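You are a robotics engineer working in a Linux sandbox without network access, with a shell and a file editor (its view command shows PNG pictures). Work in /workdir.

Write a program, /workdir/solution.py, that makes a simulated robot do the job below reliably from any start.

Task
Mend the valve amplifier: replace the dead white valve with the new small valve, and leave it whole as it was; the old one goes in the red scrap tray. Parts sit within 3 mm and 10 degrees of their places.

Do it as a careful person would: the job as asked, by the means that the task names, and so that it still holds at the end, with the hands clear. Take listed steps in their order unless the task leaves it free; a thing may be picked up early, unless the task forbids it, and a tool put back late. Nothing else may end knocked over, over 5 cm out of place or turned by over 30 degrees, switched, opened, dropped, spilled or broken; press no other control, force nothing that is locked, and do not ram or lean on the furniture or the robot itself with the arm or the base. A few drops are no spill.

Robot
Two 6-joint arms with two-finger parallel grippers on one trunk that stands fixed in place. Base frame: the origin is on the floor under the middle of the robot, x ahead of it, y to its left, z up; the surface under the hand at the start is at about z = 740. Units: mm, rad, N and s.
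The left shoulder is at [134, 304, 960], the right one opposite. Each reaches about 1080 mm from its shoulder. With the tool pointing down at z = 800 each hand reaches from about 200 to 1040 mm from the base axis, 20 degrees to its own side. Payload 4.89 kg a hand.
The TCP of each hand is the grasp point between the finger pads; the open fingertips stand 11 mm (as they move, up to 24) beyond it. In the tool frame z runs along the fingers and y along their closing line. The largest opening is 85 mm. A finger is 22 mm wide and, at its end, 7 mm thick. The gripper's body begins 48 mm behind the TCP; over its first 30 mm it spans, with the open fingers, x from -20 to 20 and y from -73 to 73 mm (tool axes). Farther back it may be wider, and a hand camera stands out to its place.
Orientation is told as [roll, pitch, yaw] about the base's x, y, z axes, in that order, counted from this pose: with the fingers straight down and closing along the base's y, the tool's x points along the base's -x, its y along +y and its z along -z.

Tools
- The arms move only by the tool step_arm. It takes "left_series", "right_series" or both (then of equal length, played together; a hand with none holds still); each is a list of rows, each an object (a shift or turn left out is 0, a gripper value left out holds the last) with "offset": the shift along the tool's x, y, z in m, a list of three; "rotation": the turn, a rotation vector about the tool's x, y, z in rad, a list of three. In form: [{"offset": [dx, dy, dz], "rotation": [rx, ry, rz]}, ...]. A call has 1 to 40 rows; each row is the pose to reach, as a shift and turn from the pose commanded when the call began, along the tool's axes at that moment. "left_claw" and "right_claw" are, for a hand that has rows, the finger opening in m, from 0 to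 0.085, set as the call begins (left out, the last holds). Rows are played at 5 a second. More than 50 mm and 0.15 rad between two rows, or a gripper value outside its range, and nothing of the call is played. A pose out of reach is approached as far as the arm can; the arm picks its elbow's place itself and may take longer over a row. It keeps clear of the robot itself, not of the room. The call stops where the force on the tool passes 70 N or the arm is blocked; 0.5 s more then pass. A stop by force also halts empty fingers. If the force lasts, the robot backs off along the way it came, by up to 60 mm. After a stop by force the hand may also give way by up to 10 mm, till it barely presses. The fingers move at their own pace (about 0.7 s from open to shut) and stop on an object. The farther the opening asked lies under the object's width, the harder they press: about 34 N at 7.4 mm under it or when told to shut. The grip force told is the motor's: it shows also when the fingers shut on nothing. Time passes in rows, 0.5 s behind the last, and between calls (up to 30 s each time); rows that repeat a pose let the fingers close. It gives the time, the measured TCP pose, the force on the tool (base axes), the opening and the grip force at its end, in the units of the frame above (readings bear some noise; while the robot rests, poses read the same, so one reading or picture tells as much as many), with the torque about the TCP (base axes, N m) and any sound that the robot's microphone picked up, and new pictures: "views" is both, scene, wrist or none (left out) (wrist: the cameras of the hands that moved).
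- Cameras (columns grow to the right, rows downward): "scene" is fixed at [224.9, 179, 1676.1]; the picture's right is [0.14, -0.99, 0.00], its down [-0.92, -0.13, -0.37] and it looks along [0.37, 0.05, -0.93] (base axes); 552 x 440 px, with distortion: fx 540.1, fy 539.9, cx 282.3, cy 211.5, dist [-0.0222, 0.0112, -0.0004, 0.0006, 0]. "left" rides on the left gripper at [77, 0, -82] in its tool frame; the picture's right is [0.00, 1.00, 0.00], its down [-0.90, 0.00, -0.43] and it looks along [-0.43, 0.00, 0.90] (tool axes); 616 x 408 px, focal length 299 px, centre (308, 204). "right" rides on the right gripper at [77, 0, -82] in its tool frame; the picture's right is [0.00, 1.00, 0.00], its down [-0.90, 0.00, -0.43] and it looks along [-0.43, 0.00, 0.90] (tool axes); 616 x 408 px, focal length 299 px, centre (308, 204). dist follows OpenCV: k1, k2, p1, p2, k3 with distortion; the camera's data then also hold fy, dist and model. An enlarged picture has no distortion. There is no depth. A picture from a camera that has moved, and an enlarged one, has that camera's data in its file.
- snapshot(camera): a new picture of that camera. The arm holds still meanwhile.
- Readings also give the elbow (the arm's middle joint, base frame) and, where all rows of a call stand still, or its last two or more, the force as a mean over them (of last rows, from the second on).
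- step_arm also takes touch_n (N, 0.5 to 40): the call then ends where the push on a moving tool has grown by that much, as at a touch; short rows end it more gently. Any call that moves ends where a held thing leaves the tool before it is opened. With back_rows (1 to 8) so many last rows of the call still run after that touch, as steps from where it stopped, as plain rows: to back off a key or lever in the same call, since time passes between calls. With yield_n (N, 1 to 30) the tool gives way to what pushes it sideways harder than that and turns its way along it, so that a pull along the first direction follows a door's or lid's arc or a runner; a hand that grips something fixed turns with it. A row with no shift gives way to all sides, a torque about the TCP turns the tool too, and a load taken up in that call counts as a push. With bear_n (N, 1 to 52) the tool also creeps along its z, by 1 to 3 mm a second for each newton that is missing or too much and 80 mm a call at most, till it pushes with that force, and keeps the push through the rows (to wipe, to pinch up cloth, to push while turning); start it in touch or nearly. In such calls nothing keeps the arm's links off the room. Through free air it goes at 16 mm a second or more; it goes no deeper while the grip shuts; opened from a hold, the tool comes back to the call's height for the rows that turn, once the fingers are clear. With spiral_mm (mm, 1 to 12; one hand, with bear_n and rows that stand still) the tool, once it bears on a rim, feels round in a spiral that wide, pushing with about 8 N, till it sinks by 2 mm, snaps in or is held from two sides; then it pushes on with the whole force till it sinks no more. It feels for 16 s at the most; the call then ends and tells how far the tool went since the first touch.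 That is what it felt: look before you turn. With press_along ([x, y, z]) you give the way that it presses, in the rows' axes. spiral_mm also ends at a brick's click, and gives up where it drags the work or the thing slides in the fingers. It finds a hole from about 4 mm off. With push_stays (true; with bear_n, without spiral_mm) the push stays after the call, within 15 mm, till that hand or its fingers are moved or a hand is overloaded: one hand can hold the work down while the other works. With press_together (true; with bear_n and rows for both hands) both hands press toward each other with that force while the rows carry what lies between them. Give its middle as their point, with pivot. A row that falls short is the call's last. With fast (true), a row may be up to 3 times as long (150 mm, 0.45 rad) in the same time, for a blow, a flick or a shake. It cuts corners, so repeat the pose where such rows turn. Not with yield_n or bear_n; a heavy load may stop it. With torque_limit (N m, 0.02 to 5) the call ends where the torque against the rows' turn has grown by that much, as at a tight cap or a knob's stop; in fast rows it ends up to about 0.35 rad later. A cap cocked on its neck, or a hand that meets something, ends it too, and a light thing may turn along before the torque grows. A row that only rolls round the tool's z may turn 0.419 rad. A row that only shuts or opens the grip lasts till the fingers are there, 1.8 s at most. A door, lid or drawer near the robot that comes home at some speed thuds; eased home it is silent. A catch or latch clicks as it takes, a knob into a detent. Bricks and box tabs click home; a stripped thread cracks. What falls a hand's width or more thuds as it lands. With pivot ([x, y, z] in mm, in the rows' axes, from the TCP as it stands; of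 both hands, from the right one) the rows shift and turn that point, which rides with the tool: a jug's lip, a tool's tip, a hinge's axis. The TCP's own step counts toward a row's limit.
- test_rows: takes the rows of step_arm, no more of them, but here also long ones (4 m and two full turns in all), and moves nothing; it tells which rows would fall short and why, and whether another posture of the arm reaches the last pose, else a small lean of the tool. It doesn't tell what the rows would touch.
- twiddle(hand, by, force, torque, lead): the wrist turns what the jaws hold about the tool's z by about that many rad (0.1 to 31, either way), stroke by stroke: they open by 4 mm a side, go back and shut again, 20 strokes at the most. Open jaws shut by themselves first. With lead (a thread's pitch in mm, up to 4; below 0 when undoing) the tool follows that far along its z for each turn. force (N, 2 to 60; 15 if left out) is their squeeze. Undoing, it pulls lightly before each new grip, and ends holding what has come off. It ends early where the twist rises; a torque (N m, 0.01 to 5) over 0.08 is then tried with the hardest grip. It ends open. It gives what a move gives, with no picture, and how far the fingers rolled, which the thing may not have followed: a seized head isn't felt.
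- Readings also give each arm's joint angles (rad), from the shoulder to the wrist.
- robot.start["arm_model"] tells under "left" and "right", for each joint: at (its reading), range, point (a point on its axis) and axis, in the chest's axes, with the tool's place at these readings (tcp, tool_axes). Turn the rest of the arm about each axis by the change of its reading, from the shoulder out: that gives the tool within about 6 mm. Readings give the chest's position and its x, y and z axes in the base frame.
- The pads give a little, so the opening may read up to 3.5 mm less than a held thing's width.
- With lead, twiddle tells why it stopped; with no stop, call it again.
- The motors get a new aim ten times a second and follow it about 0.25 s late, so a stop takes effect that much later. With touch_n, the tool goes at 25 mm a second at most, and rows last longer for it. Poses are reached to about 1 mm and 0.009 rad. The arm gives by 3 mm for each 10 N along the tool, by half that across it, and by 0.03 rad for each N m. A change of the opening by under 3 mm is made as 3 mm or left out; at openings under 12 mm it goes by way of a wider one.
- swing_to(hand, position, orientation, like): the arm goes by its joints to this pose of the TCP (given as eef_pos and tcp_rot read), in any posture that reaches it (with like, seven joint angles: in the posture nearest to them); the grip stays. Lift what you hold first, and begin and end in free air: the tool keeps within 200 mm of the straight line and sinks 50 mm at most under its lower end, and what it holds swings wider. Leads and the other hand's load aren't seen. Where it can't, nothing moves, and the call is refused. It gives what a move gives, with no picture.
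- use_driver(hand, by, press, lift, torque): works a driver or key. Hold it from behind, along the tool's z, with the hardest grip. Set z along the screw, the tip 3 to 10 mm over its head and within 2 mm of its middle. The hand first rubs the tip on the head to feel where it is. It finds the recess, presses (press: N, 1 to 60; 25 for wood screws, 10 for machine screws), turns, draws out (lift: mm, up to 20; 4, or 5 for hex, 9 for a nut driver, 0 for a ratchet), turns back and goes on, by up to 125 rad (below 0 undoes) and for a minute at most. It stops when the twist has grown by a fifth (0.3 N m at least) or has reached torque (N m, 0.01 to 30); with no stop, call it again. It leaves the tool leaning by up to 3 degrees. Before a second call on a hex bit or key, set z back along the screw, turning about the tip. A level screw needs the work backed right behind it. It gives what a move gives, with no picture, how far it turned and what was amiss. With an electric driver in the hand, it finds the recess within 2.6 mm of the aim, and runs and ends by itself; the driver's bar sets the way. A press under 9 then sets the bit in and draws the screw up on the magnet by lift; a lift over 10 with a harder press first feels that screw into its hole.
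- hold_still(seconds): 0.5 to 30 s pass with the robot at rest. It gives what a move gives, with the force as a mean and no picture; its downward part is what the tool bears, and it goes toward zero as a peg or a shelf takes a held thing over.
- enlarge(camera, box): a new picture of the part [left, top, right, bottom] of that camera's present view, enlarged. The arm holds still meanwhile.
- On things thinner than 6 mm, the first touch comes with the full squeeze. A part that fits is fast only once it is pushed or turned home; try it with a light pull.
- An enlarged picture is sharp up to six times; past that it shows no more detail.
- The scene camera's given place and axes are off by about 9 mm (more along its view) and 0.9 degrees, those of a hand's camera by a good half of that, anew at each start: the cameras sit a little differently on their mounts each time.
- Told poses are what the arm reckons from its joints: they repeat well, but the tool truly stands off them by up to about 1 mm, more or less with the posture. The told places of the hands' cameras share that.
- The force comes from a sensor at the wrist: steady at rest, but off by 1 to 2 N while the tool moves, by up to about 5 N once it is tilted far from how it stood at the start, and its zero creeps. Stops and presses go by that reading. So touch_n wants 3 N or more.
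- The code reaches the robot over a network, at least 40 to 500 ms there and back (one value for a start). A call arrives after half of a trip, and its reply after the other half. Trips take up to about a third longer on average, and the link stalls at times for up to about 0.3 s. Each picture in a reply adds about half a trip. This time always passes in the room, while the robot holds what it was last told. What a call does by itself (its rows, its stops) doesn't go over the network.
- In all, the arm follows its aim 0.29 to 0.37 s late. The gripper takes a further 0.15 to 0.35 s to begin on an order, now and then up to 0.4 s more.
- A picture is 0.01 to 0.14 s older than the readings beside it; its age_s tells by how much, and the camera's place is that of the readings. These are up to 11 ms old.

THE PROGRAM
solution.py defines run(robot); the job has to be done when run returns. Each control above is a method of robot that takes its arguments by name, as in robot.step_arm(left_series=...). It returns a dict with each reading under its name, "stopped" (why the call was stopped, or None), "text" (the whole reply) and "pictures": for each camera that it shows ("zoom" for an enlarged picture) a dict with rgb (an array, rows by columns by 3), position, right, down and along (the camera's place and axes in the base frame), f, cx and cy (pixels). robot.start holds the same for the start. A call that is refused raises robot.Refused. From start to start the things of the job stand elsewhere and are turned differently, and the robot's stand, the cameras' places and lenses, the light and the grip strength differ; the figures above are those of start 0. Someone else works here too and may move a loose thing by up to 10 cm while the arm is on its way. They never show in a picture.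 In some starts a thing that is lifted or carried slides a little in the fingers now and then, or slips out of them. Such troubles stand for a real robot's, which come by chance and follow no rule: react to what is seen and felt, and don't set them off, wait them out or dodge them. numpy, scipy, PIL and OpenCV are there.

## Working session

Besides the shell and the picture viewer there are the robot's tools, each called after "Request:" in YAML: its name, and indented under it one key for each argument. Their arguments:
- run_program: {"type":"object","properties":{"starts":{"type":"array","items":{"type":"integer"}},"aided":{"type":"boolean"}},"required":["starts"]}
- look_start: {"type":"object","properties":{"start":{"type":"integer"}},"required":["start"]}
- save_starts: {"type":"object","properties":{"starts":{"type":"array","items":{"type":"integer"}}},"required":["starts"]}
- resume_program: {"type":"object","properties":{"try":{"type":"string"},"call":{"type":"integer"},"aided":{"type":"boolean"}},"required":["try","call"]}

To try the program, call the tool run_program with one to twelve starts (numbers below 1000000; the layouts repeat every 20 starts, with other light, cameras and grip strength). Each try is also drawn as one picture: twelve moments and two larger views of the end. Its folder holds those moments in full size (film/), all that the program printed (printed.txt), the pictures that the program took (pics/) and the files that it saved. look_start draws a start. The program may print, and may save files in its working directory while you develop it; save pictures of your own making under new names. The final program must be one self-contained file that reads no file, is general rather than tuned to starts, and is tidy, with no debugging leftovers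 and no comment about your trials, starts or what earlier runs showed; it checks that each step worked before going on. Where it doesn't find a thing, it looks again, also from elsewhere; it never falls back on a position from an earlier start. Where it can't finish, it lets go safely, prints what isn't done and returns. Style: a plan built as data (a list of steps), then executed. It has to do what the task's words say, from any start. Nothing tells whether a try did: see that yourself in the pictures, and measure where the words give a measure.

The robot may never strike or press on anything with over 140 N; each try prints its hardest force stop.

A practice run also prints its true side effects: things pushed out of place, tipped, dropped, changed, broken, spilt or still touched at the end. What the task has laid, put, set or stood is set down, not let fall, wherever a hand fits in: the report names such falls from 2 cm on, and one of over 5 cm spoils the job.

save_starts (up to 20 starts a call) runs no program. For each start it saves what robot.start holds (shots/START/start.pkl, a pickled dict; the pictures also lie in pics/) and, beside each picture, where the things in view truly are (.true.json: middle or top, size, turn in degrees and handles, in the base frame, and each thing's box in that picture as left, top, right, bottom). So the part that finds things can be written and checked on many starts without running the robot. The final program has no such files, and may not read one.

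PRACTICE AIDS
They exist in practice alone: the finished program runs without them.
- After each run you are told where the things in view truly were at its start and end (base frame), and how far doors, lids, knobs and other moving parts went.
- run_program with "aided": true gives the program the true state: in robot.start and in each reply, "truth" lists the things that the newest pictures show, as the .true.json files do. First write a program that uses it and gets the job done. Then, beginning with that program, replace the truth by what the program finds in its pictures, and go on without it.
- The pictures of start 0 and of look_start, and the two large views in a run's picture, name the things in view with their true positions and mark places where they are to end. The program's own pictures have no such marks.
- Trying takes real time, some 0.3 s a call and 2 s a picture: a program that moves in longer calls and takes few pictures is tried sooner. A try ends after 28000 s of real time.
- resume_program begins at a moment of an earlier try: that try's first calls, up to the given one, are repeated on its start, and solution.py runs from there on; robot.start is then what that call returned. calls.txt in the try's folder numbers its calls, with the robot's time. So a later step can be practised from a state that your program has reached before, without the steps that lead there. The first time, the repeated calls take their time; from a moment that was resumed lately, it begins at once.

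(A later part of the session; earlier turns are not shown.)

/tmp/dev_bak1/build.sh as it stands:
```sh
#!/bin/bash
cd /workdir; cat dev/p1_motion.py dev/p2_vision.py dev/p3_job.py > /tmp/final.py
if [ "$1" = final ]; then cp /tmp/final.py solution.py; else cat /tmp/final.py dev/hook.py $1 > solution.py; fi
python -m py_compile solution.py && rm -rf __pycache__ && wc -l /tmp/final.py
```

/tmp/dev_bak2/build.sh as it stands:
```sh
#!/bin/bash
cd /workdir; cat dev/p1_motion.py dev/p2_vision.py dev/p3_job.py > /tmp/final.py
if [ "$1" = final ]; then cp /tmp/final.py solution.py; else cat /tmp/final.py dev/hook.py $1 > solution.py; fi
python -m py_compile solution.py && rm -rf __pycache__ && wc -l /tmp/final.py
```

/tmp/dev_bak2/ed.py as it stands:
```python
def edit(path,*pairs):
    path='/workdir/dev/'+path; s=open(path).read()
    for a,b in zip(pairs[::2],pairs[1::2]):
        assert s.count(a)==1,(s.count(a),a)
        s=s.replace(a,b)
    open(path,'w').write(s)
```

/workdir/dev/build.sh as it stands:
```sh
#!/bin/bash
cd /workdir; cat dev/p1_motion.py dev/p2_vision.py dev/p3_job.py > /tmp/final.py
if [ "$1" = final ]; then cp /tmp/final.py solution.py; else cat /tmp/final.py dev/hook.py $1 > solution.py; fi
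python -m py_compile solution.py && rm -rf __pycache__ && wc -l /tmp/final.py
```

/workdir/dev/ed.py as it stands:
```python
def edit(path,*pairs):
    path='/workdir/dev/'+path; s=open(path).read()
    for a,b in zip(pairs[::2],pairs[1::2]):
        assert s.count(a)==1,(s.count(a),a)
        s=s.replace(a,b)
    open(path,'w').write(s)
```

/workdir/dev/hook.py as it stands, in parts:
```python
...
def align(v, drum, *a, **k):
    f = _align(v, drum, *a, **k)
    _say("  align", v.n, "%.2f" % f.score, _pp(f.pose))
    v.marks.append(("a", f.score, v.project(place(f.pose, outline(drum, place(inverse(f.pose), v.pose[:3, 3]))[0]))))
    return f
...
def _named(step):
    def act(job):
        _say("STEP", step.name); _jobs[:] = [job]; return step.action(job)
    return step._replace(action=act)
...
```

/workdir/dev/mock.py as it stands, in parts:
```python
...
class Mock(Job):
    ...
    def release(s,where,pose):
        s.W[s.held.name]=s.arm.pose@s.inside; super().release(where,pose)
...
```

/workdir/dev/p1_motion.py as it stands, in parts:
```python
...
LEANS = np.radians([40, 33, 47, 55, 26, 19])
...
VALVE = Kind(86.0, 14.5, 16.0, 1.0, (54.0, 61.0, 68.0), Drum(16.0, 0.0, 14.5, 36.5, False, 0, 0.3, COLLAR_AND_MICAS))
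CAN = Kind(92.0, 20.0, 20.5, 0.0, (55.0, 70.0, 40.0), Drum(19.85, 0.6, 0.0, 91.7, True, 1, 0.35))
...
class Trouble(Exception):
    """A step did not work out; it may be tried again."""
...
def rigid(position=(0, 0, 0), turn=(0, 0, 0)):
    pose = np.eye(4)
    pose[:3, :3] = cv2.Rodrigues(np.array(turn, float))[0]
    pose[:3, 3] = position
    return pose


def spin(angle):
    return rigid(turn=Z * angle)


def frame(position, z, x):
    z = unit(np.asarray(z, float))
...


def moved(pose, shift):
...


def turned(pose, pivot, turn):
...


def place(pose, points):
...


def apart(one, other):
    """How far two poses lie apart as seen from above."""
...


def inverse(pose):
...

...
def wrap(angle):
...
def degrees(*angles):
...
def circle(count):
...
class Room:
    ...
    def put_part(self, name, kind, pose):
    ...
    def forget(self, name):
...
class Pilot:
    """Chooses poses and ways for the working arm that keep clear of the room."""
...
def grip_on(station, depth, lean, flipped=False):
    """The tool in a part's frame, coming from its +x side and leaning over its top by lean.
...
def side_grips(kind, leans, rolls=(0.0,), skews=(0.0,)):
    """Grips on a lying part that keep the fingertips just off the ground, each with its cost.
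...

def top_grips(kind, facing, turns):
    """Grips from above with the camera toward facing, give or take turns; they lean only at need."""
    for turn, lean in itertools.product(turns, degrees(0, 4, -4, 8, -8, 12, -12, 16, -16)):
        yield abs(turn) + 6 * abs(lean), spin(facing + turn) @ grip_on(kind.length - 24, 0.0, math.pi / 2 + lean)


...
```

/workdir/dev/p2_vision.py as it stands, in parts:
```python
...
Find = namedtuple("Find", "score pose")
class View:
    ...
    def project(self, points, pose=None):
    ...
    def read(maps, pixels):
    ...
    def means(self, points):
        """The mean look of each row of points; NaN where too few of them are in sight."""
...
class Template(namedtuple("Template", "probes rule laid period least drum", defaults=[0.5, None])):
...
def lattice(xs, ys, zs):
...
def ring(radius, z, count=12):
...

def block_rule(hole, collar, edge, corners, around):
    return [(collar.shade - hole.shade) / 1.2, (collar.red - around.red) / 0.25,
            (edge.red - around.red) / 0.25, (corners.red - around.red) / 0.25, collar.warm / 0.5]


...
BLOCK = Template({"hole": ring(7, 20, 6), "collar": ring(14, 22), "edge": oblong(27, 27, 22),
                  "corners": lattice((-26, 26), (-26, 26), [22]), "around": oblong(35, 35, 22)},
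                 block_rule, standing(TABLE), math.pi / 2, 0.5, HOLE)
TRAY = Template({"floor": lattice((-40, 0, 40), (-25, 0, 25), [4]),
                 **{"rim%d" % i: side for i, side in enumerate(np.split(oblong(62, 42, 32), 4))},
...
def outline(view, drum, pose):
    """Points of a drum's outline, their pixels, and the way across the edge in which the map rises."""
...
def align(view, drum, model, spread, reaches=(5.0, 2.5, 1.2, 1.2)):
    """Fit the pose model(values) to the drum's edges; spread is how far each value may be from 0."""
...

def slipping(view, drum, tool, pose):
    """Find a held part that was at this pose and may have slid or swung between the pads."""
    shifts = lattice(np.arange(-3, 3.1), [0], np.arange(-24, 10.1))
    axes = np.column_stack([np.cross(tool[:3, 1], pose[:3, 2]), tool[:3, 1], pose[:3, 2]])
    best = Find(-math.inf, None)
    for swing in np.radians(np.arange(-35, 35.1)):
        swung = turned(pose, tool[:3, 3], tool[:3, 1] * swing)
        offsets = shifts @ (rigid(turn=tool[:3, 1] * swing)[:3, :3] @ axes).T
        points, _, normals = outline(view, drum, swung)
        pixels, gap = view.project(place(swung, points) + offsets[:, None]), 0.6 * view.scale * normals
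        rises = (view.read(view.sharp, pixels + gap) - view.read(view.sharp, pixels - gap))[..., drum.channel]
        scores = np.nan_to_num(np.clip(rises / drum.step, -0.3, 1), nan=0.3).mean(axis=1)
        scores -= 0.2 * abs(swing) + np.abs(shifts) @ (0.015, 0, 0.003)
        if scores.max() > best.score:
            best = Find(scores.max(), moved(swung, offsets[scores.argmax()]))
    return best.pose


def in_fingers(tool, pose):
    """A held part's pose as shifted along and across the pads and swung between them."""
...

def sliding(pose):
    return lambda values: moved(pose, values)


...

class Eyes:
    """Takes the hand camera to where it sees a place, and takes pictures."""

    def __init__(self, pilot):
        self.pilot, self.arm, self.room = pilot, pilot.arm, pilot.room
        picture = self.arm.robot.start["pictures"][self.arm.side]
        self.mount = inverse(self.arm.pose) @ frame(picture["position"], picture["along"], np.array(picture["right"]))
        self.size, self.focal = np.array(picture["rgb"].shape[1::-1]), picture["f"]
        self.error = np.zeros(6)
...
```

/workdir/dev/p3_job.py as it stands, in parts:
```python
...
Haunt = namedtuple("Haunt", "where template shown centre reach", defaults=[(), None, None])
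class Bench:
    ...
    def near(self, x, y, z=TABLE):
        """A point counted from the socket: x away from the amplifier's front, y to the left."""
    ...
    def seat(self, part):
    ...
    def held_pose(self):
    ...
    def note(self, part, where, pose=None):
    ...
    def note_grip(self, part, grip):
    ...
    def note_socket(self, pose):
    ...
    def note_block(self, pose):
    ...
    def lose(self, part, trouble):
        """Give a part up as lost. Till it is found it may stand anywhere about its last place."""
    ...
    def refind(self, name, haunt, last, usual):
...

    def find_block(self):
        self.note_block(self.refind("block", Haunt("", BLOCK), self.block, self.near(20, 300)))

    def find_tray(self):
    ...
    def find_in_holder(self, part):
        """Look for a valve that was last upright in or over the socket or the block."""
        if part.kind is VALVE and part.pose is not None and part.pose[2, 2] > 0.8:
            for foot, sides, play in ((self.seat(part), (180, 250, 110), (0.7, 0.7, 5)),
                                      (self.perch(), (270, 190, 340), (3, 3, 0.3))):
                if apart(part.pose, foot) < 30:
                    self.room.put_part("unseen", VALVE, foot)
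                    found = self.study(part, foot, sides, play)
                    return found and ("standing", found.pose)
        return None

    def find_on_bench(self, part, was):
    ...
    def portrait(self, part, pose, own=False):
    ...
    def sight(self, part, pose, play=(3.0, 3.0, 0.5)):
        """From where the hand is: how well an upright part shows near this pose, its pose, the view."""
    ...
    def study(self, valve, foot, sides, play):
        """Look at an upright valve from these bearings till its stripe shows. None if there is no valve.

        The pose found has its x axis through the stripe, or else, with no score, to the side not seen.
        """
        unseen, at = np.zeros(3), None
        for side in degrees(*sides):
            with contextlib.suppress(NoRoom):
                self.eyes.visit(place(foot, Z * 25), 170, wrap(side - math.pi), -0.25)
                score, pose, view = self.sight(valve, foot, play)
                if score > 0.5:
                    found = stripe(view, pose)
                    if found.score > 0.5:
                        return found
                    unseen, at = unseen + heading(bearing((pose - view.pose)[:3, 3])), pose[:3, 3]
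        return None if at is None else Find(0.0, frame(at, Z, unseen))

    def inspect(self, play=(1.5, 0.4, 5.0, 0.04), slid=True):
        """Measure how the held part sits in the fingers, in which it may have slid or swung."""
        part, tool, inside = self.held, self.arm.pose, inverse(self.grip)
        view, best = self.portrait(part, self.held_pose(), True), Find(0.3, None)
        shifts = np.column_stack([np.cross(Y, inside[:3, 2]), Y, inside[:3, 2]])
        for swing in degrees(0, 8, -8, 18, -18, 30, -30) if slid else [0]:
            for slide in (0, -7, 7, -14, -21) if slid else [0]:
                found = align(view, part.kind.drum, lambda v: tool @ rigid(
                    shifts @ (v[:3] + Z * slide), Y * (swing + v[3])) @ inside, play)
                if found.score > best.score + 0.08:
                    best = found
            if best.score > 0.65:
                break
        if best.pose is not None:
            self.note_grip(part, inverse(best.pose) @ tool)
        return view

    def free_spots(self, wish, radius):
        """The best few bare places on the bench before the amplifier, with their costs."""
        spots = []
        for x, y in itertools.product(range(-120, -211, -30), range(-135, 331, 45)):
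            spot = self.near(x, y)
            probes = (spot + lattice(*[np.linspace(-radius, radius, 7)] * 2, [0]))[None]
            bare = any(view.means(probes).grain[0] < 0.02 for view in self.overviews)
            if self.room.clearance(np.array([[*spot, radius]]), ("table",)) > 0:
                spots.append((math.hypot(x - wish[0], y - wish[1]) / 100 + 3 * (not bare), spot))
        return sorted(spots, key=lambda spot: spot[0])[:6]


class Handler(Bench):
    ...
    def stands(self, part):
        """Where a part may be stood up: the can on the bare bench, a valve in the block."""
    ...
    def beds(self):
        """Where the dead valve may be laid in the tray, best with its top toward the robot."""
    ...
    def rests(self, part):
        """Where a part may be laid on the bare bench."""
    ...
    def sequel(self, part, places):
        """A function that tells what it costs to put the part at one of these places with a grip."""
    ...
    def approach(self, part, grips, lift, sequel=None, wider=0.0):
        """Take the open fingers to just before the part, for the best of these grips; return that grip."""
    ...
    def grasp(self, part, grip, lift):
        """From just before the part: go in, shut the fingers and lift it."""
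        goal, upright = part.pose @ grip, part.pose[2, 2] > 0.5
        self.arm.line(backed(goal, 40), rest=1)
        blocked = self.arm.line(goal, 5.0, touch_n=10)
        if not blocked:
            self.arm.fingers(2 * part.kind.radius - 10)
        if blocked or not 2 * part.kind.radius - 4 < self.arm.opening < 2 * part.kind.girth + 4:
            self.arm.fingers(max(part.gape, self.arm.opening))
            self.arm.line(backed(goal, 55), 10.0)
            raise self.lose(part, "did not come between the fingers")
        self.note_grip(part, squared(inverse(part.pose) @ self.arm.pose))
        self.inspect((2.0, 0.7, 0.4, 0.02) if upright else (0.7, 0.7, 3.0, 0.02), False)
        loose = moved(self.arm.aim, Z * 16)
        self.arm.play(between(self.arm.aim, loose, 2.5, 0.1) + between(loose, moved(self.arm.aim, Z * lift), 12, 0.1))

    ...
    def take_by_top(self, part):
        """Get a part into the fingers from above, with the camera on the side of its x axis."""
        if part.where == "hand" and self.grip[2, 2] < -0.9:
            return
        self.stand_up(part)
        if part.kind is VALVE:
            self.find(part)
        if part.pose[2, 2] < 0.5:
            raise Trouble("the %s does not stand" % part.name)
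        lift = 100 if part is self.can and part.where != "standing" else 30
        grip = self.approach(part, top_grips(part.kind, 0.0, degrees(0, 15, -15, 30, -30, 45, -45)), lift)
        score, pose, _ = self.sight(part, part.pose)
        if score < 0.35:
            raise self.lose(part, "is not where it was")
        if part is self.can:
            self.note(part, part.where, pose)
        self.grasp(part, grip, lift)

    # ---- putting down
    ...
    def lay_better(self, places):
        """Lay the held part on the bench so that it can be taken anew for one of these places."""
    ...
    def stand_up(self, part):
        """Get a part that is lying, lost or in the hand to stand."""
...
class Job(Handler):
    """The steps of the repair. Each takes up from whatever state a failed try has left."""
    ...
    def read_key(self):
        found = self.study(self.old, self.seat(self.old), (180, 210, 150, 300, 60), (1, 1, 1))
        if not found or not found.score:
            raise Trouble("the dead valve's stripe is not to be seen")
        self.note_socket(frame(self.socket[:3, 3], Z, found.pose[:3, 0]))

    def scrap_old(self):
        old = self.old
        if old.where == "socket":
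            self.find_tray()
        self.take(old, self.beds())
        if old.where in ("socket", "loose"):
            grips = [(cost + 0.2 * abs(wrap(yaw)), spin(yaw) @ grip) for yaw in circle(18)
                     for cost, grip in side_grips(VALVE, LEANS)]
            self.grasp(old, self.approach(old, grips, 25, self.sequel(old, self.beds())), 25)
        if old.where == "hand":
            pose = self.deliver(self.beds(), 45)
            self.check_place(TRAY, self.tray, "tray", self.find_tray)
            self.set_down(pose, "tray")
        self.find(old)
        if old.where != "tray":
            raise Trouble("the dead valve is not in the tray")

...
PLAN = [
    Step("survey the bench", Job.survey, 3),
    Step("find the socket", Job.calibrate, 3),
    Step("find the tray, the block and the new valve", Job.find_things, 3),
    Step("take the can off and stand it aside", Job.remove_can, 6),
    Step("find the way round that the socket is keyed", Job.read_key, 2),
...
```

```bash
cd /workdir; cat > /tmp/e3.py <<'E'
import sys; sys.path.insert(0,'/workdir/dev')
from ed import edit
edit('p1_motion.py','''        yield abs(turn) + 6 * abs(lean), spin(facing + turn) @ grip_on(kind.length - 24, 0.0, math.pi / 2 + lean)''',
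'''        yield abs(turn) + 6 * abs(lean), spin(turn) @ grip_on(kind.length - 24, 0.0, math.pi / 2 + lean)''',
'''def top_grips(kind, facing, turns):
    """Grips from above with the camera toward facing, give or take turns; they lean only at need."""
    for turn, lean in itertools.product(turns, degrees(0, 4, -4, 8, -8, 12, -12, 16, -16)):''','''def top_grips(kind):
    """Grips from above with the camera about on the side of the part's x axis; they lean only at need."""
    for turn, lean in itertools.product(degrees(*range(-45, 46, 15)), degrees(*range(-16, 17, 4))):''')
s=open('/workdir/dev/p2_vision.py').read()
a=s.index('def slipping('); b=s.index('def sliding(')
s=s[:a]+'''def in_fingers(tool, pose, shifts, swing):
    """A held part's pose once swung between the pads, and shifts across, between and along them."""
    swung = turned(pose, tool[:3, 3], tool[:3, 1] * swing)
    return swung, shifts @ np.array([np.cross(tool[:3, 1], swung[:3, 2]), tool[:3, 1], swung[:3, 2]])


def align_held(view, drum, tool, pose, spread):
    return align(view, drum, lambda v: moved(*in_fingers(tool, pose, v[:3], v[3])), spread, (2.0, 1.2, 1.2))


def search_held(view, drum, tool, pose):
    """The likeliest pose of a held part that was at this pose and may have slid or swung since."""
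    shifts, best = lattice(np.arange(-3, 3.1), [0], np.arange(-24, 10.1)), Find(-math.inf, None)
    for swing in degrees(*range(-35, 36)):
        swung, offsets = in_fingers(tool, pose, shifts, swing)
        points, _, normals = outline(view, drum, swung)
        pixels, gap = view.project(place(swung, points) + offsets[:, None]), 0.6 * view.scale * normals
        rises = (view.read(view.sharp, pixels + gap) - view.read(view.sharp, pixels - gap))[..., drum.channel]
        scores = np.nan_to_num(np.clip(rises / drum.step, -0.3, 1), nan=0.3).mean(axis=1)
        scores -= 0.3 * abs(swing) + np.abs(shifts) @ (0.015, 0, 0.004)
        if scores.max() > best.score:
            best = Find(scores.max(), moved(swung, offsets[scores.argmax()]))
    return best.pose


'''+s[b:]
s=s.replace('''class Eyes:''','''def upside_down(view, can):
    """Whether a standing can shows the thin rim of its foot, and not the broad ring of its top."""
    mouth, inner, rim = view.means(np.array([place(can, ring(r, CAN.length, 24)) for r in (10, 16, 19.5)])).shade
    return rim - inner > 0.5 and inner - mouth < 0.3


class Eyes:''')
s=s.replace('''def block_rule(hole, collar, edge, corners, around):
    return [(collar.shade - hole.shade) / 1.2, (collar.red - around.red) / 0.25,
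            (edge.red - around.red) / 0.25, (corners.red - around.red) / 0.25, collar.warm / 0.5]
''','''def filled_block_rule(edge, corners, around, **_):
    return [(edge.red - around.red) / 0.25, (corners.red - around.red) / 0.25, edge.warm / 0.5]


def block_rule(hole, collar, **rest):
    return [(collar.shade - hole.shade) / 1.2, (collar.red - rest["around"].red) / 0.25, *filled_block_rule(**rest)]
''')
s=s.replace('''TRAY = Template(''','''FILLED_BLOCK = BLOCK._replace(rule=filled_block_rule, drum=None)
TRAY = Template(''')
open('/workdir/dev/p2_vision.py','w').write(s)

s=open('/workdir/dev/p3_job.py').read()
a=s.index('    def inspect('); b=s.index('    def free_spots(')
s=s[:a]+'''    def inspect(self, play=None):
        """Measure how the held part sits in the fingers: within play, or else wherever it has slid."""
        part, tool, pose = self.held, self.arm.pose, self.held_pose()
        view = self.portrait(part, pose, True)
        if play is None:
            pose, play = search_held(view, part.kind.drum, tool, pose), (1.5, 0.4, 2.0, 0.03)
        found = align_held(view, part.kind.drum, tool, pose, play)
        if found.score > 0.4:
            self.note_grip(part, inverse(found.pose) @ tool)
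        return view

'''+s[b:]
open('/workdir/dev/p3_job.py','w').write(s)
edit('p3_job.py',
'''(0.7, 0.7, 3.0, 0.02), False)''','''(0.7, 0.7, 3.0, 0.02))''',
'''                    if found.score > 0.5:
                        return found''','''                    if found.score > 0.2:
                        return found''',
'''        if part.kind is VALVE and part.pose is not None and part.pose[2, 2] > 0.8:
            for foot, sides, play in ((self.seat(part), (180, 250, 110), (0.7, 0.7, 5)),
                                      (self.perch(), (270, 190, 340), (3, 3, 0.3))):
                if apart(part.pose, foot) < 30:
                    self.room.put_part("unseen", VALVE, foot)
                    found = self.study(part, foot, sides, play)
                    return found and ("standing", found.pose)
        return None
''','''        found, upright = None, part.kind is VALVE and part.pose is not None and part.pose[2, 2] > 0.8
        if upright and apart(part.pose, self.socket) < 30:
            found = self.study(part, self.seat(part), (180, 250, 110), (0.7, 0.7, 5))
        elif upright and apart(part.pose, self.block) < 30:
            perch, look = self.perch(), lambda: self.study(part, self.perch(), (270, 190, 340), (3, 3, 0.3))
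            found = look()
            if not found:
                self.find_block(FILLED_BLOCK)
                found = look() if apart(perch, self.block) > 4 else None
        return found and ("standing", found.pose)
''',
'''        unseen, at = np.zeros(3), None
''','''        unseen, at = np.zeros(3), None
        self.room.put_part("unseen", VALVE, foot)
''',
'''    def find_block(self):
        self.note_block(self.refind("block", Haunt("", BLOCK), self.block, self.near(20, 300)))''','''    def find_block(self, template=BLOCK):
        self.note_block(self.refind("block", Haunt("", template), self.block, self.near(20, 300)))''',
'''        grip = self.approach(part, top_grips(part.kind, 0.0, degrees(0, 15, -15, 30, -30, 45, -45)), lift)
        score, pose, _ = self.sight(part, part.pose)
        if score < 0.35:
            raise self.lose(part, "is not where it was")
        if part is self.can:
            self.note(part, part.where, pose)
        self.grasp(part, grip, lift)
''','''        grip = self.approach(part, top_grips(part.kind), lift)
        score, pose, view = self.sight(part, part.pose)
        if part is self.can and upside_down(view, pose):
            self.turn_over(part)
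            raise Trouble("the can stood upside down")
        if score < 0.35:
            raise self.lose(part, "is not where it was")
        if part is self.can:
            self.note(part, part.where, pose)
        self.grasp(part, grip, lift)

    def take_by_side(self, part, places):
        """Take an upright part so that it can be laid at one of these places."""
        grips = [(cost + 0.2 * abs(wrap(yaw)), spin(yaw) @ grip) for yaw in circle(18)
                 for cost, grip in side_grips(part.kind, LEANS)]
        self.grasp(part, self.approach(part, grips, 25, self.sequel(part, places)), 25)

    def turn_over(self, part):
        """Lay down a part that stands on its head, so that it can be picked up the right way round."""
        self.take_by_side(part, self.rests(part))
        self.note_grip(part, rigid(Z * part.kind.length, X * math.pi) @ self.grip)
        self.lay_better(self.stands(part))
''',
'''            grips = [(cost + 0.2 * abs(wrap(yaw)), spin(yaw) @ grip) for yaw in circle(18)
                     for cost, grip in side_grips(VALVE, LEANS)]
            self.grasp(old, self.approach(old, grips, 25, self.sequel(old, self.beds())), 25)
''','''            self.take_by_side(old, self.beds())
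''',
'''        if old.where == "socket":
            self.find_tray()''','''        if old.where != "hand":
            self.find_tray()''',
'''        self.note_socket(frame(self.socket[:3, 3], Z, found.pose[:3, 0]))
''','''        self.note_socket(frame(self.socket[:3, 3], Z, found.pose[:3, 0]))
        self.room.forget("unseen")
''')
edit('hook.py','''v.project(place(f.pose, outline(drum, place(inverse(f.pose), v.pose[:3, 3]))[0]))''','''outline(v, drum, f.pose)[1]''')
E
python /tmp/e3.py
cat > dev/x_flip.py <<'E'


_remove = Job.remove_can
def _remove_and_flip(self):
    _remove(self)
    if not getattr(self, "_flipped", 0):
        self._flipped = 1
        self.turn_over(self.can); self.stand_up(self.can)
PLAN[3] = _named(PLAN[3]._replace(action=_remove_and_flip))
E
dev/build.sh dev/x_flip.py; cat dev/mk; dev/mk 0-4 5-9 2>&1 | tail -12
```

```text
1558 /tmp/final.py
#!/bin/bash
cd /workdir; (python dev/mock.py $1 $3 > /tmp/a.txt 2>&1 &  python dev/mock.py $2 $3 > /tmp/b.txt 2>&1; wait); cat /tmp/a.txt /tmp/b.txt | cut -c1-${W:-330}
0 FAIL S[575. 215.] v[-14. 289.] -124 b[130. 307.] calls 11 cpu 1  ['Traceback (most recent call last):\n  File "/workdir/dev/mock.py", line 104, in <module>\n    try: run(bot)\n         ~~~^^^^^\n  File "p3_job", line 658, in run\n  File "p3_job", line 563, in remove_can\n  File "p3_job", line 361, in take_by_top\n  File "p2_vi
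1 FAIL S[825. 115.] v[-53. 356.] 35 b[ 10. 277.] calls 11 cpu 2  ['Traceback (most recent call last):\n  File "/workdir/dev/mock.py", line 104, in <module>\n    try: run(bot)\n         ~~~^^^^^\n  File "p3_job", line 658, in run\n  File "p3_job", line 563, in remove_can\n  File "p3_job", line 361, in take_by_top\n  File "p2_visi
2 FAIL S[725. 215.] v[157. 343.] 24 b[-99. 290.] calls 11 cpu 1  ['Traceback (most recent call last):\n  File "/workdir/dev/mock.py", line 104, in <module>\n    try: run(bot)\n         ~~~^^^^^\n  File "p3_job", line 658, in run\n  File "p3_job", line 563, in remove_can\n  File "p3_job", line 361, in take_by_top\n  File "p2_visi
3 FAIL S[625. 215.] v[ 96. 398.] -38 b[  8. 282.] calls 11 cpu 1  ['Traceback (most recent call last):\n  File "/workdir/dev/mock.py", line 104, in <module>\n    try: run(bot)\n         ~~~^^^^^\n  File "p3_job", line 658, in run\n  File "p3_job", line 563, in remove_can\n  File "p3_job", line 361, in take_by_top\n  File "p2_vis
4 FAIL S[675. 115.] v[-180.  199.] -196 b[108. 329.] calls 11 cpu 2  ['Traceback (most recent call last):\n  File "/workdir/dev/mock.py", line 104, in <module>\n    try: run(bot)\n         ~~~^^^^^\n  File "p3_job", line 658, in run\n  File "p3_job", line 563, in remove_can\n  File "p3_job", line 361, in take_by_top\n  File "p2_
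5 FAIL S[675. 115.] v[ 96. 399.] -16 b[ 82. 282.] calls 11 cpu 1  ['Traceback (most recent call last):\n  File "/workdir/dev/mock.py", line 104, in <module>\n    try: run(bot)\n         ~~~^^^^^\n  File "p3_job", line 658, in run\n  File "p3_job", line 563, in remove_can\n  File "p3_job", line 361, in take_by_top\n  File "p2_vis
6 FAIL S[625. 215.] v[126. 330.] -255 b[-15. 288.] calls 11 cpu 1  ['Traceback (most recent call last):\n  File "/workdir/dev/mock.py", line 104, in <module>\n    try: run(bot)\n         ~~~^^^^^\n  File "p3_job", line 658, in run\n  File "p3_job", line 563, in remove_can\n  File "p3_job", line 361, in take_by_top\n  File "p2_vi
7 FAIL S[675. 165.] v[ 35. 397.] -23 b[-57. 297.] calls 11 cpu 1  ['Traceback (most recent call last):\n  File "/workdir/dev/mock.py", line 104, in <module>\n    try: run(bot)\n         ~~~^^^^^\n  File "p3_job", line 658, in run\n  File "p3_job", line 563, in remove_can\n  File "p3_job", line 361, in take_by_top\n  File "p2_vis
8 FAIL S[825. 115.] v[-97. 339.] -154 b[ 34. 279.] calls 11 cpu 2  ['Traceback (most recent call last):\n  File "/workdir/dev/mock.py", line 104, in <module>\n    try: run(bot)\n         ~~~^^^^^\n  File "p3_job", line 658, in run\n  File "p3_job", line 563, in remove_can\n  File "p3_job", line 361, in take_by_top\n  File "p2_vi
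9 FAIL S[575. 165.] v[ 98. 280.] -132 b[-57. 288.] calls 11 cpu 1  ['Traceback (most recent call last):\n  File "/workdir/dev/mock.py", line 104, in <module>\n    try: run(bot)\n         ~~~^^^^^\n  File "p3_job", line 658, in run\n  File "p3_job", line 563, in remove_can\n  File "p3_job", line 361, in take_by_top\n  File "p2_vi
```

```bash
cd /workdir; cat dev/mock.py
```

```text
"""planning-only test: python dev/mock.py layouts(0-19 | r100-140) [slip_prob]"""
import sys,pickle,time,types,random,traceback,os
os.environ['OMP_NUM_THREADS']='1'; os.environ['OPENBLAS_NUM_THREADS']='1'
sys.path.insert(0,'/workdir/dev')
from layouts import layouts
for _f in ('p1_motion','p2_vision','p3_job'): exec(compile(open(f'/workdir/dev/{_f}.py').read(),_f,'exec'))
np.set_printoptions(precision=1,suppress=True,linewidth=170)
out=[]; _print=print
def print(*a):
    s=' '.join(map(str,a))
    if not s.startswith(('short','pushed','can ','after')): out.append(s)
class Refused(Exception): pass
class Bot:
    Refused=Refused
    def __init__(s,start): s.start=start; s.r=dict(start); s.calls=0; s.job=None
    def step_arm(s,left_series=None,right_series=None,left_claw=None,**o):
        s.calls+=1; r=s.r=dict(s.r,stopped=None,heard='snap' if 'bear_n' in o else '')
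        if not left_series: return r
        arm=s.job.arm; a=arm.angles; T=arm.aim
        for row in left_series:
            P=arm.aim@rigid(np.array(row['offset'])*1000,row['rotation'])
            d=inverse(T)@P; assert np.linalg.norm(d[:3,3])<50 and np.linalg.norm(turn_of(d))<0.15
            b=arm.linkage.solve(P,a)
            if b is None: out.append('!ik'); break
            a,T=b,P
        r['left_eef_pos']=T[:3,3]; r['left_tcp_rot']=Rotation.from_matrix(T[:3,:3]*[-1,1,-1]).as_euler('xyz')
        j=np.zeros(7); j[Linkage.JOINTS]=a; r['left_joint angles']=j
        if left_claw is not None:
            c=round(left_claw*1000,3); r['left_opening']={19:28.5,30:40.3}.get(c,c)
        job=s.job
        if job.held and left_claw is None and not o and rng.random()<SLIP and job.held_pose()[2,3]>770: job.drop(); r['left_opening']=19
        return r
class V:
    def __init__(s,pose): s.pose=pose
    def without(s,*a): return s
    def means(s,p): return Look(*np.zeros((4,1)))
def shoot(self,*a,**k): return V(self.arm.pose@self.mount)
Eyes.shoot=shoot
def kind_of(t):
    k=list(t.probes)[0]; return {'rim':'can','body':'can','base':'valve','hole':'block','floor':'tray','foot':'leaflet','bench':'wall'}[k]
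def search(views,t,centre,reach,*a,**k):
    kd=kind_of(t); W=JOB.W
    for n in {'valve':['new valve','dead valve']}.get(kd,[kd]):
        P=W[n]
        if kd in('leaflet','wall'): return Find(.9,P)
        if kd=='valve' and n in JOB.room.groups and len(JOB.cur)and n not in JOB.cur: continue
        if kd in ('valve','can') and (JOB.held and JOB.held.name==n or abs(P[2,2]-t.laid(0)[2,2])>.5 or abs(P[2,3]-t.laid(0)[2,3])>3): continue
        if np.all(np.abs(place(P,t.centre)[:2]-centre[:2])<=np.array(reach)+3): return Find(.95,P if abs(P[2,2])>.5 else frame(P[:3,3],P[:3,2],Z))
    return Find(0.,moved(t.laid(0),[*centre[:2],0]))
def pinpoint(view,t,pose,reach): return search([view],t,place(pose,t.centre),reach)
def calibrate(views,can): return Find(.9,can)
def stripe(view,pose):
    if JOB.held: P=JOB.arm.pose@JOB.inside
    else: P=min((JOB.W[n] for n in('new valve','dead valve')),key=lambda p:apart(p,pose))
    return Find(float(abs(bearing(place(inverse(P),view.pose[:3,3])))<1.15),P)
class Mock(Job):
    cur=()
    def find(s,part): s.cur=[part.name]; super().find(part); s.cur=()
    def sight(s,part,pose,play=None):
        P=s.W[part.name]; ok=P[2,2]>.9 and apart(P,pose)<6
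        return (0.9*ok,frame(P[:3,3],Z,pose[:3,0]) if ok else pose,s.eyes.shoot())
    def inspect(s,*a): return s.eyes.shoot()
    def note_grip(s,part,grip):
        if s.held is None: s.inside=inverse(grip)@inverse(part.pose)@s.W[part.name]; s.log.append('%s%d/%d'%(part.name[0],round(math.degrees(math.asin(-grip[2,2]))),s.cost))
        super().note_grip(part,grip)
    def feel_down(s,goal,beyond): s.arm.line(goal); return 0.
    def release(s,where,pose):
        s.W[s.held.name]=s.arm.pose@s.inside; super().release(where,pose)
    def drop(s):
        part=s.held; m=middle(part.kind,s.held_pose()); s.log.append('DROP')
        for _ in range(99):
            x,y=m[:2]+[rng.gauss(0,30),rng.gauss(0,30)]; yaw=rng.uniform(-3,3)
            l=place(inverse(s.socket),(x,y,0)); fl=DECK if abs(-l[0]-38)<85 and abs(-l[1]-55)<170 else TABLE
            P=lying(part.kind,x,y,yaw,fl)@spin(rng.randrange(4)*math.pi/2) if part.kind is VALVE or rng.random()<.5 else rigid((x,y,fl))
            if s.room.clearance(part_balls(part.kind,moved(P,Z*14)),('table',))>0: break
        s.W[part.name]=P; s.log.append(str(place(inverse(s.socket),middle(part.kind,P))*[-1,-1,1]))
_reach=Pilot.reach
def reach(self,*a,**k):
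    r=_reach(self,*a,**k); JOB.cost=r.cost; return r
Pilot.reach=reach
def world(n):
    L=layouts(); T=L[n%20]; g=lambda k:(np.array(T[k][0],float),math.radians(T[k][1]))
    S=g('blue shielding can')[0]; W={}; side=rng.choice((-1,1))*math.pi/2
    b,by=g('valve block'); t,ty=g('red scrap tray') if 'red scrap tray' in T else g('scrap tray'); v,vy=g('new small valve'); l,ly=g('valve leaflet') if 'valve leaflet' in T else (S+[290,60,0],-1.57); vy-=math.radians(78)
    if n>=20:
        S2=np.array([rng.uniform(525,825),rng.uniform(115,215),0]); l=l+S2-S; S=S2
        t=S+[rng.uniform(-100,126),rng.uniform(-200,-180),0]; b=S+[rng.uniform(-80,130),rng.uniform(279,331),0]
        while True:
            v=S+[rng.uniform(-200,110),rng.uniform(150,400),0]; vy=rng.uniform(-3.2,3.2)
            r=Room(); r.put('c',rigid((*S[:2],0)),CHASSIS+FITTINGS); r.put('b',rigid((*b[:2],TABLE),Z*by),[((0,0,11),(30,30,11),0)])
            if r.clearance(part_balls(VALVE,lying(VALVE,*v[:2],vy)),('table',))>8: break
    W['can']=rigid((*S[:2],DECK)); W['dead valve']=rigid((*S[:2],DECK+1),Z*math.pi); W['new valve']=lying(VALVE,*v[:2],vy)@spin(side)
    W['block']=rigid((*b[:2],TABLE),Z*by); W['tray']=rigid((*t[:2],TABLE),Z*(ty+math.pi/2)); W['wall']=rigid((S[0],S[1]+rng.uniform(471,486),TABLE))
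    W['leaflet']=moved(LEAFLET.laid(ly+math.pi/2),(l[0]-66,l[1],0))
    return W,'S%s v%s %.0f b%s'%(S[:2].round(),(v-S)[:2].round(),math.degrees(vy),(b-S)[:2].round())
if __name__=='__main__':
    SLIP=float(sys.argv[2]) if len(sys.argv)>2 else 0
    ns=[n for a in sys.argv[1].split(',') for n in range(int(a.split('-')[0]),int(a.split('-')[-1])+1)]
    _Job=Job
    for n in ns:
        rng=random.Random(n); out.clear(); t0=time.process_time()
        bot=Bot(pickle.load(open(f'/workdir/shots/{n%20}/start.pkl','rb'))); JOB=bot.job=Mock(bot); JOB.W,desc=world(n); JOB.log=[]
        Job=lambda r:JOB
        try: run(bot)
        except Exception: out.append(traceback.format_exc()[-700:])
        msgs=[m for i,m in enumerate(out) if m not in out[:i]]
        ok=out[-1]=='The valve is replaced.'
        if not ok or len(msgs)>1 or os.environ.get('V'): _print(n,'ok' if ok else 'FAIL',desc,'calls',bot.calls,'cpu %.0f'%(time.process_time()-t0),' '.join(JOB.log),[m.split(': ')[-1][:70] if 'Not done' not in m and 'Error' not in m else m[-500 if 'Error' in m else 0:][:500 if 'Error' in m else 40] for m in msgs if 'replaced' not in m],flush=True)
```

```bash
cd /workdir; python - <<'E'
import sys; sys.path.insert(0,'dev')
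from ed import edit
edit('mock.py','''class Mock(Job):''','''def upside_down(view,pose): return JOB.W['can'][2,2]<-.9
class Mock(Job):
    def remove_can(s):
        super().remove_can()
        if os.environ.get('FLIP'): s.W['can']=s.W['can']@rigid(Z*92,X*math.pi)
    def turn_over(s,part): s.log.append('TURN'); super().turn_over(part)''',
'''        if s.held is None: s.inside=''','''        if s.held is None: s.inside=''',
'''        s.W[s.held.name]=s.arm.pose@s.inside; super().release(where,pose)''','''        s.W[s.held.name]=s.arm.pose@s.inside; super().release(where,pose)''')
E
FLIP=1 W=230 dev/mk 0-9 10-19 2>&1 | tail -22
```

```text
(no output)
```

```bash
cd /workdir; python - <<'E'
import sys; sys.path.insert(0,'dev')
from ed import edit
edit('mock.py','''_reach=Pilot.reach''','''PLAN[3]=PLAN[3]._replace(action=Mock.remove_can)
_reach=Pilot.reach''')
E
FLIP=1 W=230 dev/mk 0-9 10-19 2>&1 | tail -22
```

```text
0 ok S[575. 215.] v[-14. 289.] -124 b[130. 307.] calls 98 cpu 16 c90/0 d40/1 n26/2 n90/0 TURN c40/0 c40/0 c90/0 ['the can stood upside down']
1 ok S[825. 115.] v[-53. 356.] 35 b[ 10. 277.] calls 112 cpu 24 c90/0 d40/1 n-36/0 n40/0 n90/0 TURN c40/0 c33/0 c90/0 ['the can stood upside down']
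2 ok S[725. 215.] v[157. 343.] 24 b[-99. 290.] calls 109 cpu 17 c90/0 d40/1 n-36/0 n40/0 n90/0 TURN c40/0 c40/0 c90/0 ['the can stood upside down']
3 ok S[625. 215.] v[ 96. 398.] -38 b[  8. 282.] calls 101 cpu 14 c90/0 d40/1 n33/0 n90/0 TURN c40/0 c40/0 c90/0 ['the can stood upside down']
4 ok S[675. 115.] v[-180.  199.] -196 b[108. 329.] calls 101 cpu 20 c90/0 d40/1 n26/0 n78/2 TURN c40/0 c33/0 c90/0 ['the can stood upside down']
5 ok S[675. 115.] v[ 96. 399.] -16 b[ 82. 282.] calls 109 cpu 26 c90/0 d40/1 n32/2 n40/0 n90/0 TURN c40/0 c40/0 c90/0 ['the can stood upside down']
6 ok S[625. 215.] v[126. 330.] -255 b[-15. 288.] calls 111 cpu 19 c90/0 d40/1 n-12/0 n40/0 n90/0 TURN c40/0 c40/0 c90/0 ['the can stood upside down']
7 ok S[675. 165.] v[ 35. 397.] -23 b[-57. 297.] calls 97 cpu 15 c90/0 d40/1 n40/1 n90/0 TURN c40/0 c40/0 c90/0 ['the can stood upside down']
8 ok S[825. 115.] v[-97. 339.] -154 b[ 34. 279.] calls 101 cpu 26 c90/0 d40/1 n47/1 n86/0 TURN c40/0 c33/0 c90/0 ['the can stood upside down']
9 ok S[575. 165.] v[ 98. 280.] -132 b[-57. 288.] calls 108 cpu 20 c90/0 d40/1 n0/1 n40/0 n90/0 TURN c40/0 c40/0 c90/0 ['the can stood upside down']
10 ok S[825. 115.] v[-146.  294.] -10 b[ 87. 311.] calls 101 cpu 23 c90/0 d40/1 n40/0 n82/1 TURN c40/0 c33/0 c90/0 ['the can stood upside down']
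11 ok S[725. 115.] v[-149.  258.] 33 b[-40. 279.] calls 109 cpu 20 c90/0 d40/1 n0/0 n40/0 n90/0 TURN c40/0 c33/0 c90/0 ['the can stood upside down']
12 ok S[625. 165.] v[-126.  170.] 101 b[ 38. 302.] calls 98 cpu 15 c90/0 d40/1 n26/0 n90/0 TURN c40/0 c40/0 c90/0 ['the can stood upside down']
13 ok S[625. 165.] v[104. 331.] -81 b[ 14. 279.] calls 108 cpu 16 c90/0 d40/1 n12/0 n40/0 n90/0 TURN c40/0 c40/0 c90/0 ['the can stood upside down']
14 ok S[725. 115.] v[197. 345.] -87 b[  5. 331.] calls 100 cpu 21 c90/0 d40/1 n26/0 n78/1 TURN c40/0 c33/0 c90/0 ['the can stood upside down']
15 ok S[625. 115.] v[-91. 340.] 55 b[-60. 292.] calls 109 cpu 18 c90/0 d40/1 n-24/2 n40/0 n86/0 TURN c40/0 c40/0 c90/0 ['the can stood upside down']
16 ok S[625. 115.] v[  4. 390.] -82 b[ 47. 283.] calls 97 cpu 17 c90/0 d40/1 n33/0 n90/0 TURN c40/0 c40/0 c90/0 ['the can stood upside down']
17 ok S[725. 115.] v[-53. 342.] -176 b[101. 302.] calls 98 cpu 22 c90/0 d40/1 n33/1 n86/1 TURN c40/0 c33/0 c90/0 ['the can stood upside down']
18 ok S[525. 115.] v[-59. 280.] 70 b[ 50. 280.] calls 112 cpu 28 c90/0 d40/1 n0/0 n47/0 n90/0 TURN c40/0 c33/0 c90/0 ['the can stood upside down']
19 ok S[725. 115.] v[-128.  151.] 91 b[ 31. 319.] calls 100 cpu 23 c90/0 d40/1 n26/1 n82/1 TURN c40/0 c33/0 c90/0 ['the can stood upside down']
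```

Request:
run_program:
  starts: [13,14]
  aided: true

```text
start 13: the program ran to its end; ended at 449 s after 224 calls; force stops 0; side effects: none; picture: runs/017_start13/film.png
truly, at the start (base frame, mm): big power valve middle [625.0, 282.0, 848.0], turned -90.0 degrees; big power valve middle [625.0, 342.0, 848.0], turned -90.0 degrees; new small valve middle [729.0, 496.0, 756.0], turned -3.0 degrees; blue shielding can middle [625.0, 165.0, 841.0], turned -90.0 degrees; dead white valve middle [625.0, 165.0, 839.0], turned -90.0 degrees; scrap tray top [612.0, -18.0, 744.0], turned -93.0 degrees; valve block middle [639.0, 444.0, 751.0], turned -72.0 degrees; red scrap tray middle [612.0, -18.0, 756.0], turned -93.0 degrees; yellow jack plug middle [638.0, -143.0, 747.0], turned 179.0 degrees; red jack plug middle [594.0, -161.0, 747.0], turned 179.0 degrees; valve amplifier chassis middle [656.0, 220.0, 803.0], turned -90.0 degrees; green jack plug middle [682.0, -159.0, 747.0], turned 179.0 degrees; purple jack plug middle [726.0, -149.0, 747.0], turned 179.0 degrees; valve leaflet middle [900.0, 311.0, 873.0], turned -93.0 degrees
truly, at the end (base frame, mm): big power valve middle [625.0, 282.0, 848.0], turned -90.0 degrees; big power valve middle [625.0, 342.0, 848.0], turned -90.0 degrees; new small valve middle [625.0, 165.0, 839.0], turned -92.0 degrees; blue shielding can middle [625.0, 165.0, 841.0], turned 180.0 degrees; dead white valve middle [610.0, -14.0, 760.0], turned 87.0 degrees; scrap tray top [612.0, -18.0, 744.0], turned -93.0 degrees; valve amplifier chassis middle [656.0, 220.0, 803.0], turned -90.0 degrees; red scrap tray middle [612.0, -18.0, 756.0], turned -93.0 degrees; valve block middle [639.0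, 444.0, 751.0], turned -72.0 degrees; red jack plug middle [594.0, -161.0, 747.0], turned 179.0 degrees; yellow jack plug middle [638.0, -143.0, 747.0], turned 179.0 degrees
short -0.3599921144526661
short 0.8181445898858328
short 4.114292941482859
short 0.7231121844093877
short 5.107889860383239
short 3.3868443287746004
short 0.8964962604854918
pushed -0.20350373951453093    snap
put the can back on: the can has slipped out of the fingers
short 3.1301667002238673
short 1.82389628365695
put the can back on: the can stood upside down
short 2.795196274514751
short 2.10152102628615
pushed 0.8015210262860819    snap
can 0.9349839091300964 [ 0.8  0.1 -0.7]
The valve is replaced.

start 14: the program ran to its end; ended at 361 s after 180 calls; force stops 0; side effects: none; picture: runs/017_start14/film.png
truly, at the start (base frame, mm): big power valve middle [725.0, 232.0, 848.0], turned -90.0 degrees; big power valve middle [725.0, 292.0, 848.0], turned -90.0 degrees; new small valve middle [922.0, 460.0, 756.0], turned -9.0 degrees; blue shielding can middle [725.0, 115.0, 841.0], turned -90.0 degrees; dead white valve middle [725.0, 115.0, 839.0], turned -90.0 degrees; scrap tray top [626.0, -87.0, 744.0], turned -83.0 degrees; valve block middle [730.0, 446.0, 751.0], turned -113.0 degrees; valve amplifier chassis middle [756.0, 170.0, 803.0], turned -90.0 degrees; red scrap tray middle [626.0, -87.0, 756.0], turned -83.0 degrees
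truly, at the end (base frame, mm): big power valve middle [725.0, 232.0, 848.0], turned -90.0 degrees; big power valve middle [725.0, 292.0, 848.0], turned -90.0 degrees; new small valve middle [725.0, 115.0, 839.0], turned -90.0 degrees; blue shielding can middle [725.0, 115.0, 841.0], turned -90.0 degrees; dead white valve middle [624.0, -79.0, 760.0], turned 99.0 degrees; scrap tray top [626.0, -87.0, 744.0], turned -83.0 degrees; valve amplifier chassis middle [756.0, 170.0, 803.0], turned -90.0 degrees; red scrap tray middle [626.0, -87.0, 756.0], turned -83.0 degrees; yellow jack plug middle [738.0, -193.0, 747.0], turned 179.0 degrees
short -0.4344388468091438
short 0.8608572974064828
short 2.529585535560841
short 1.5019585871044683
short 0.6830076006747277
short 1.6829274587497594
pushed 0.2829274587496684    snap
short 1.0406299357102853
put the can back on: the can stood upside down
short 0.9450992220646413
short 1.2543264634592788
pushed -6.945673536540767    snap
can 0.974094033241272 [ 0.8 -0.1 -0.8]
The valve is replaced.
```

```bash
cd /workdir; dev/build.sh
```

```text
1558 /tmp/final.py
```

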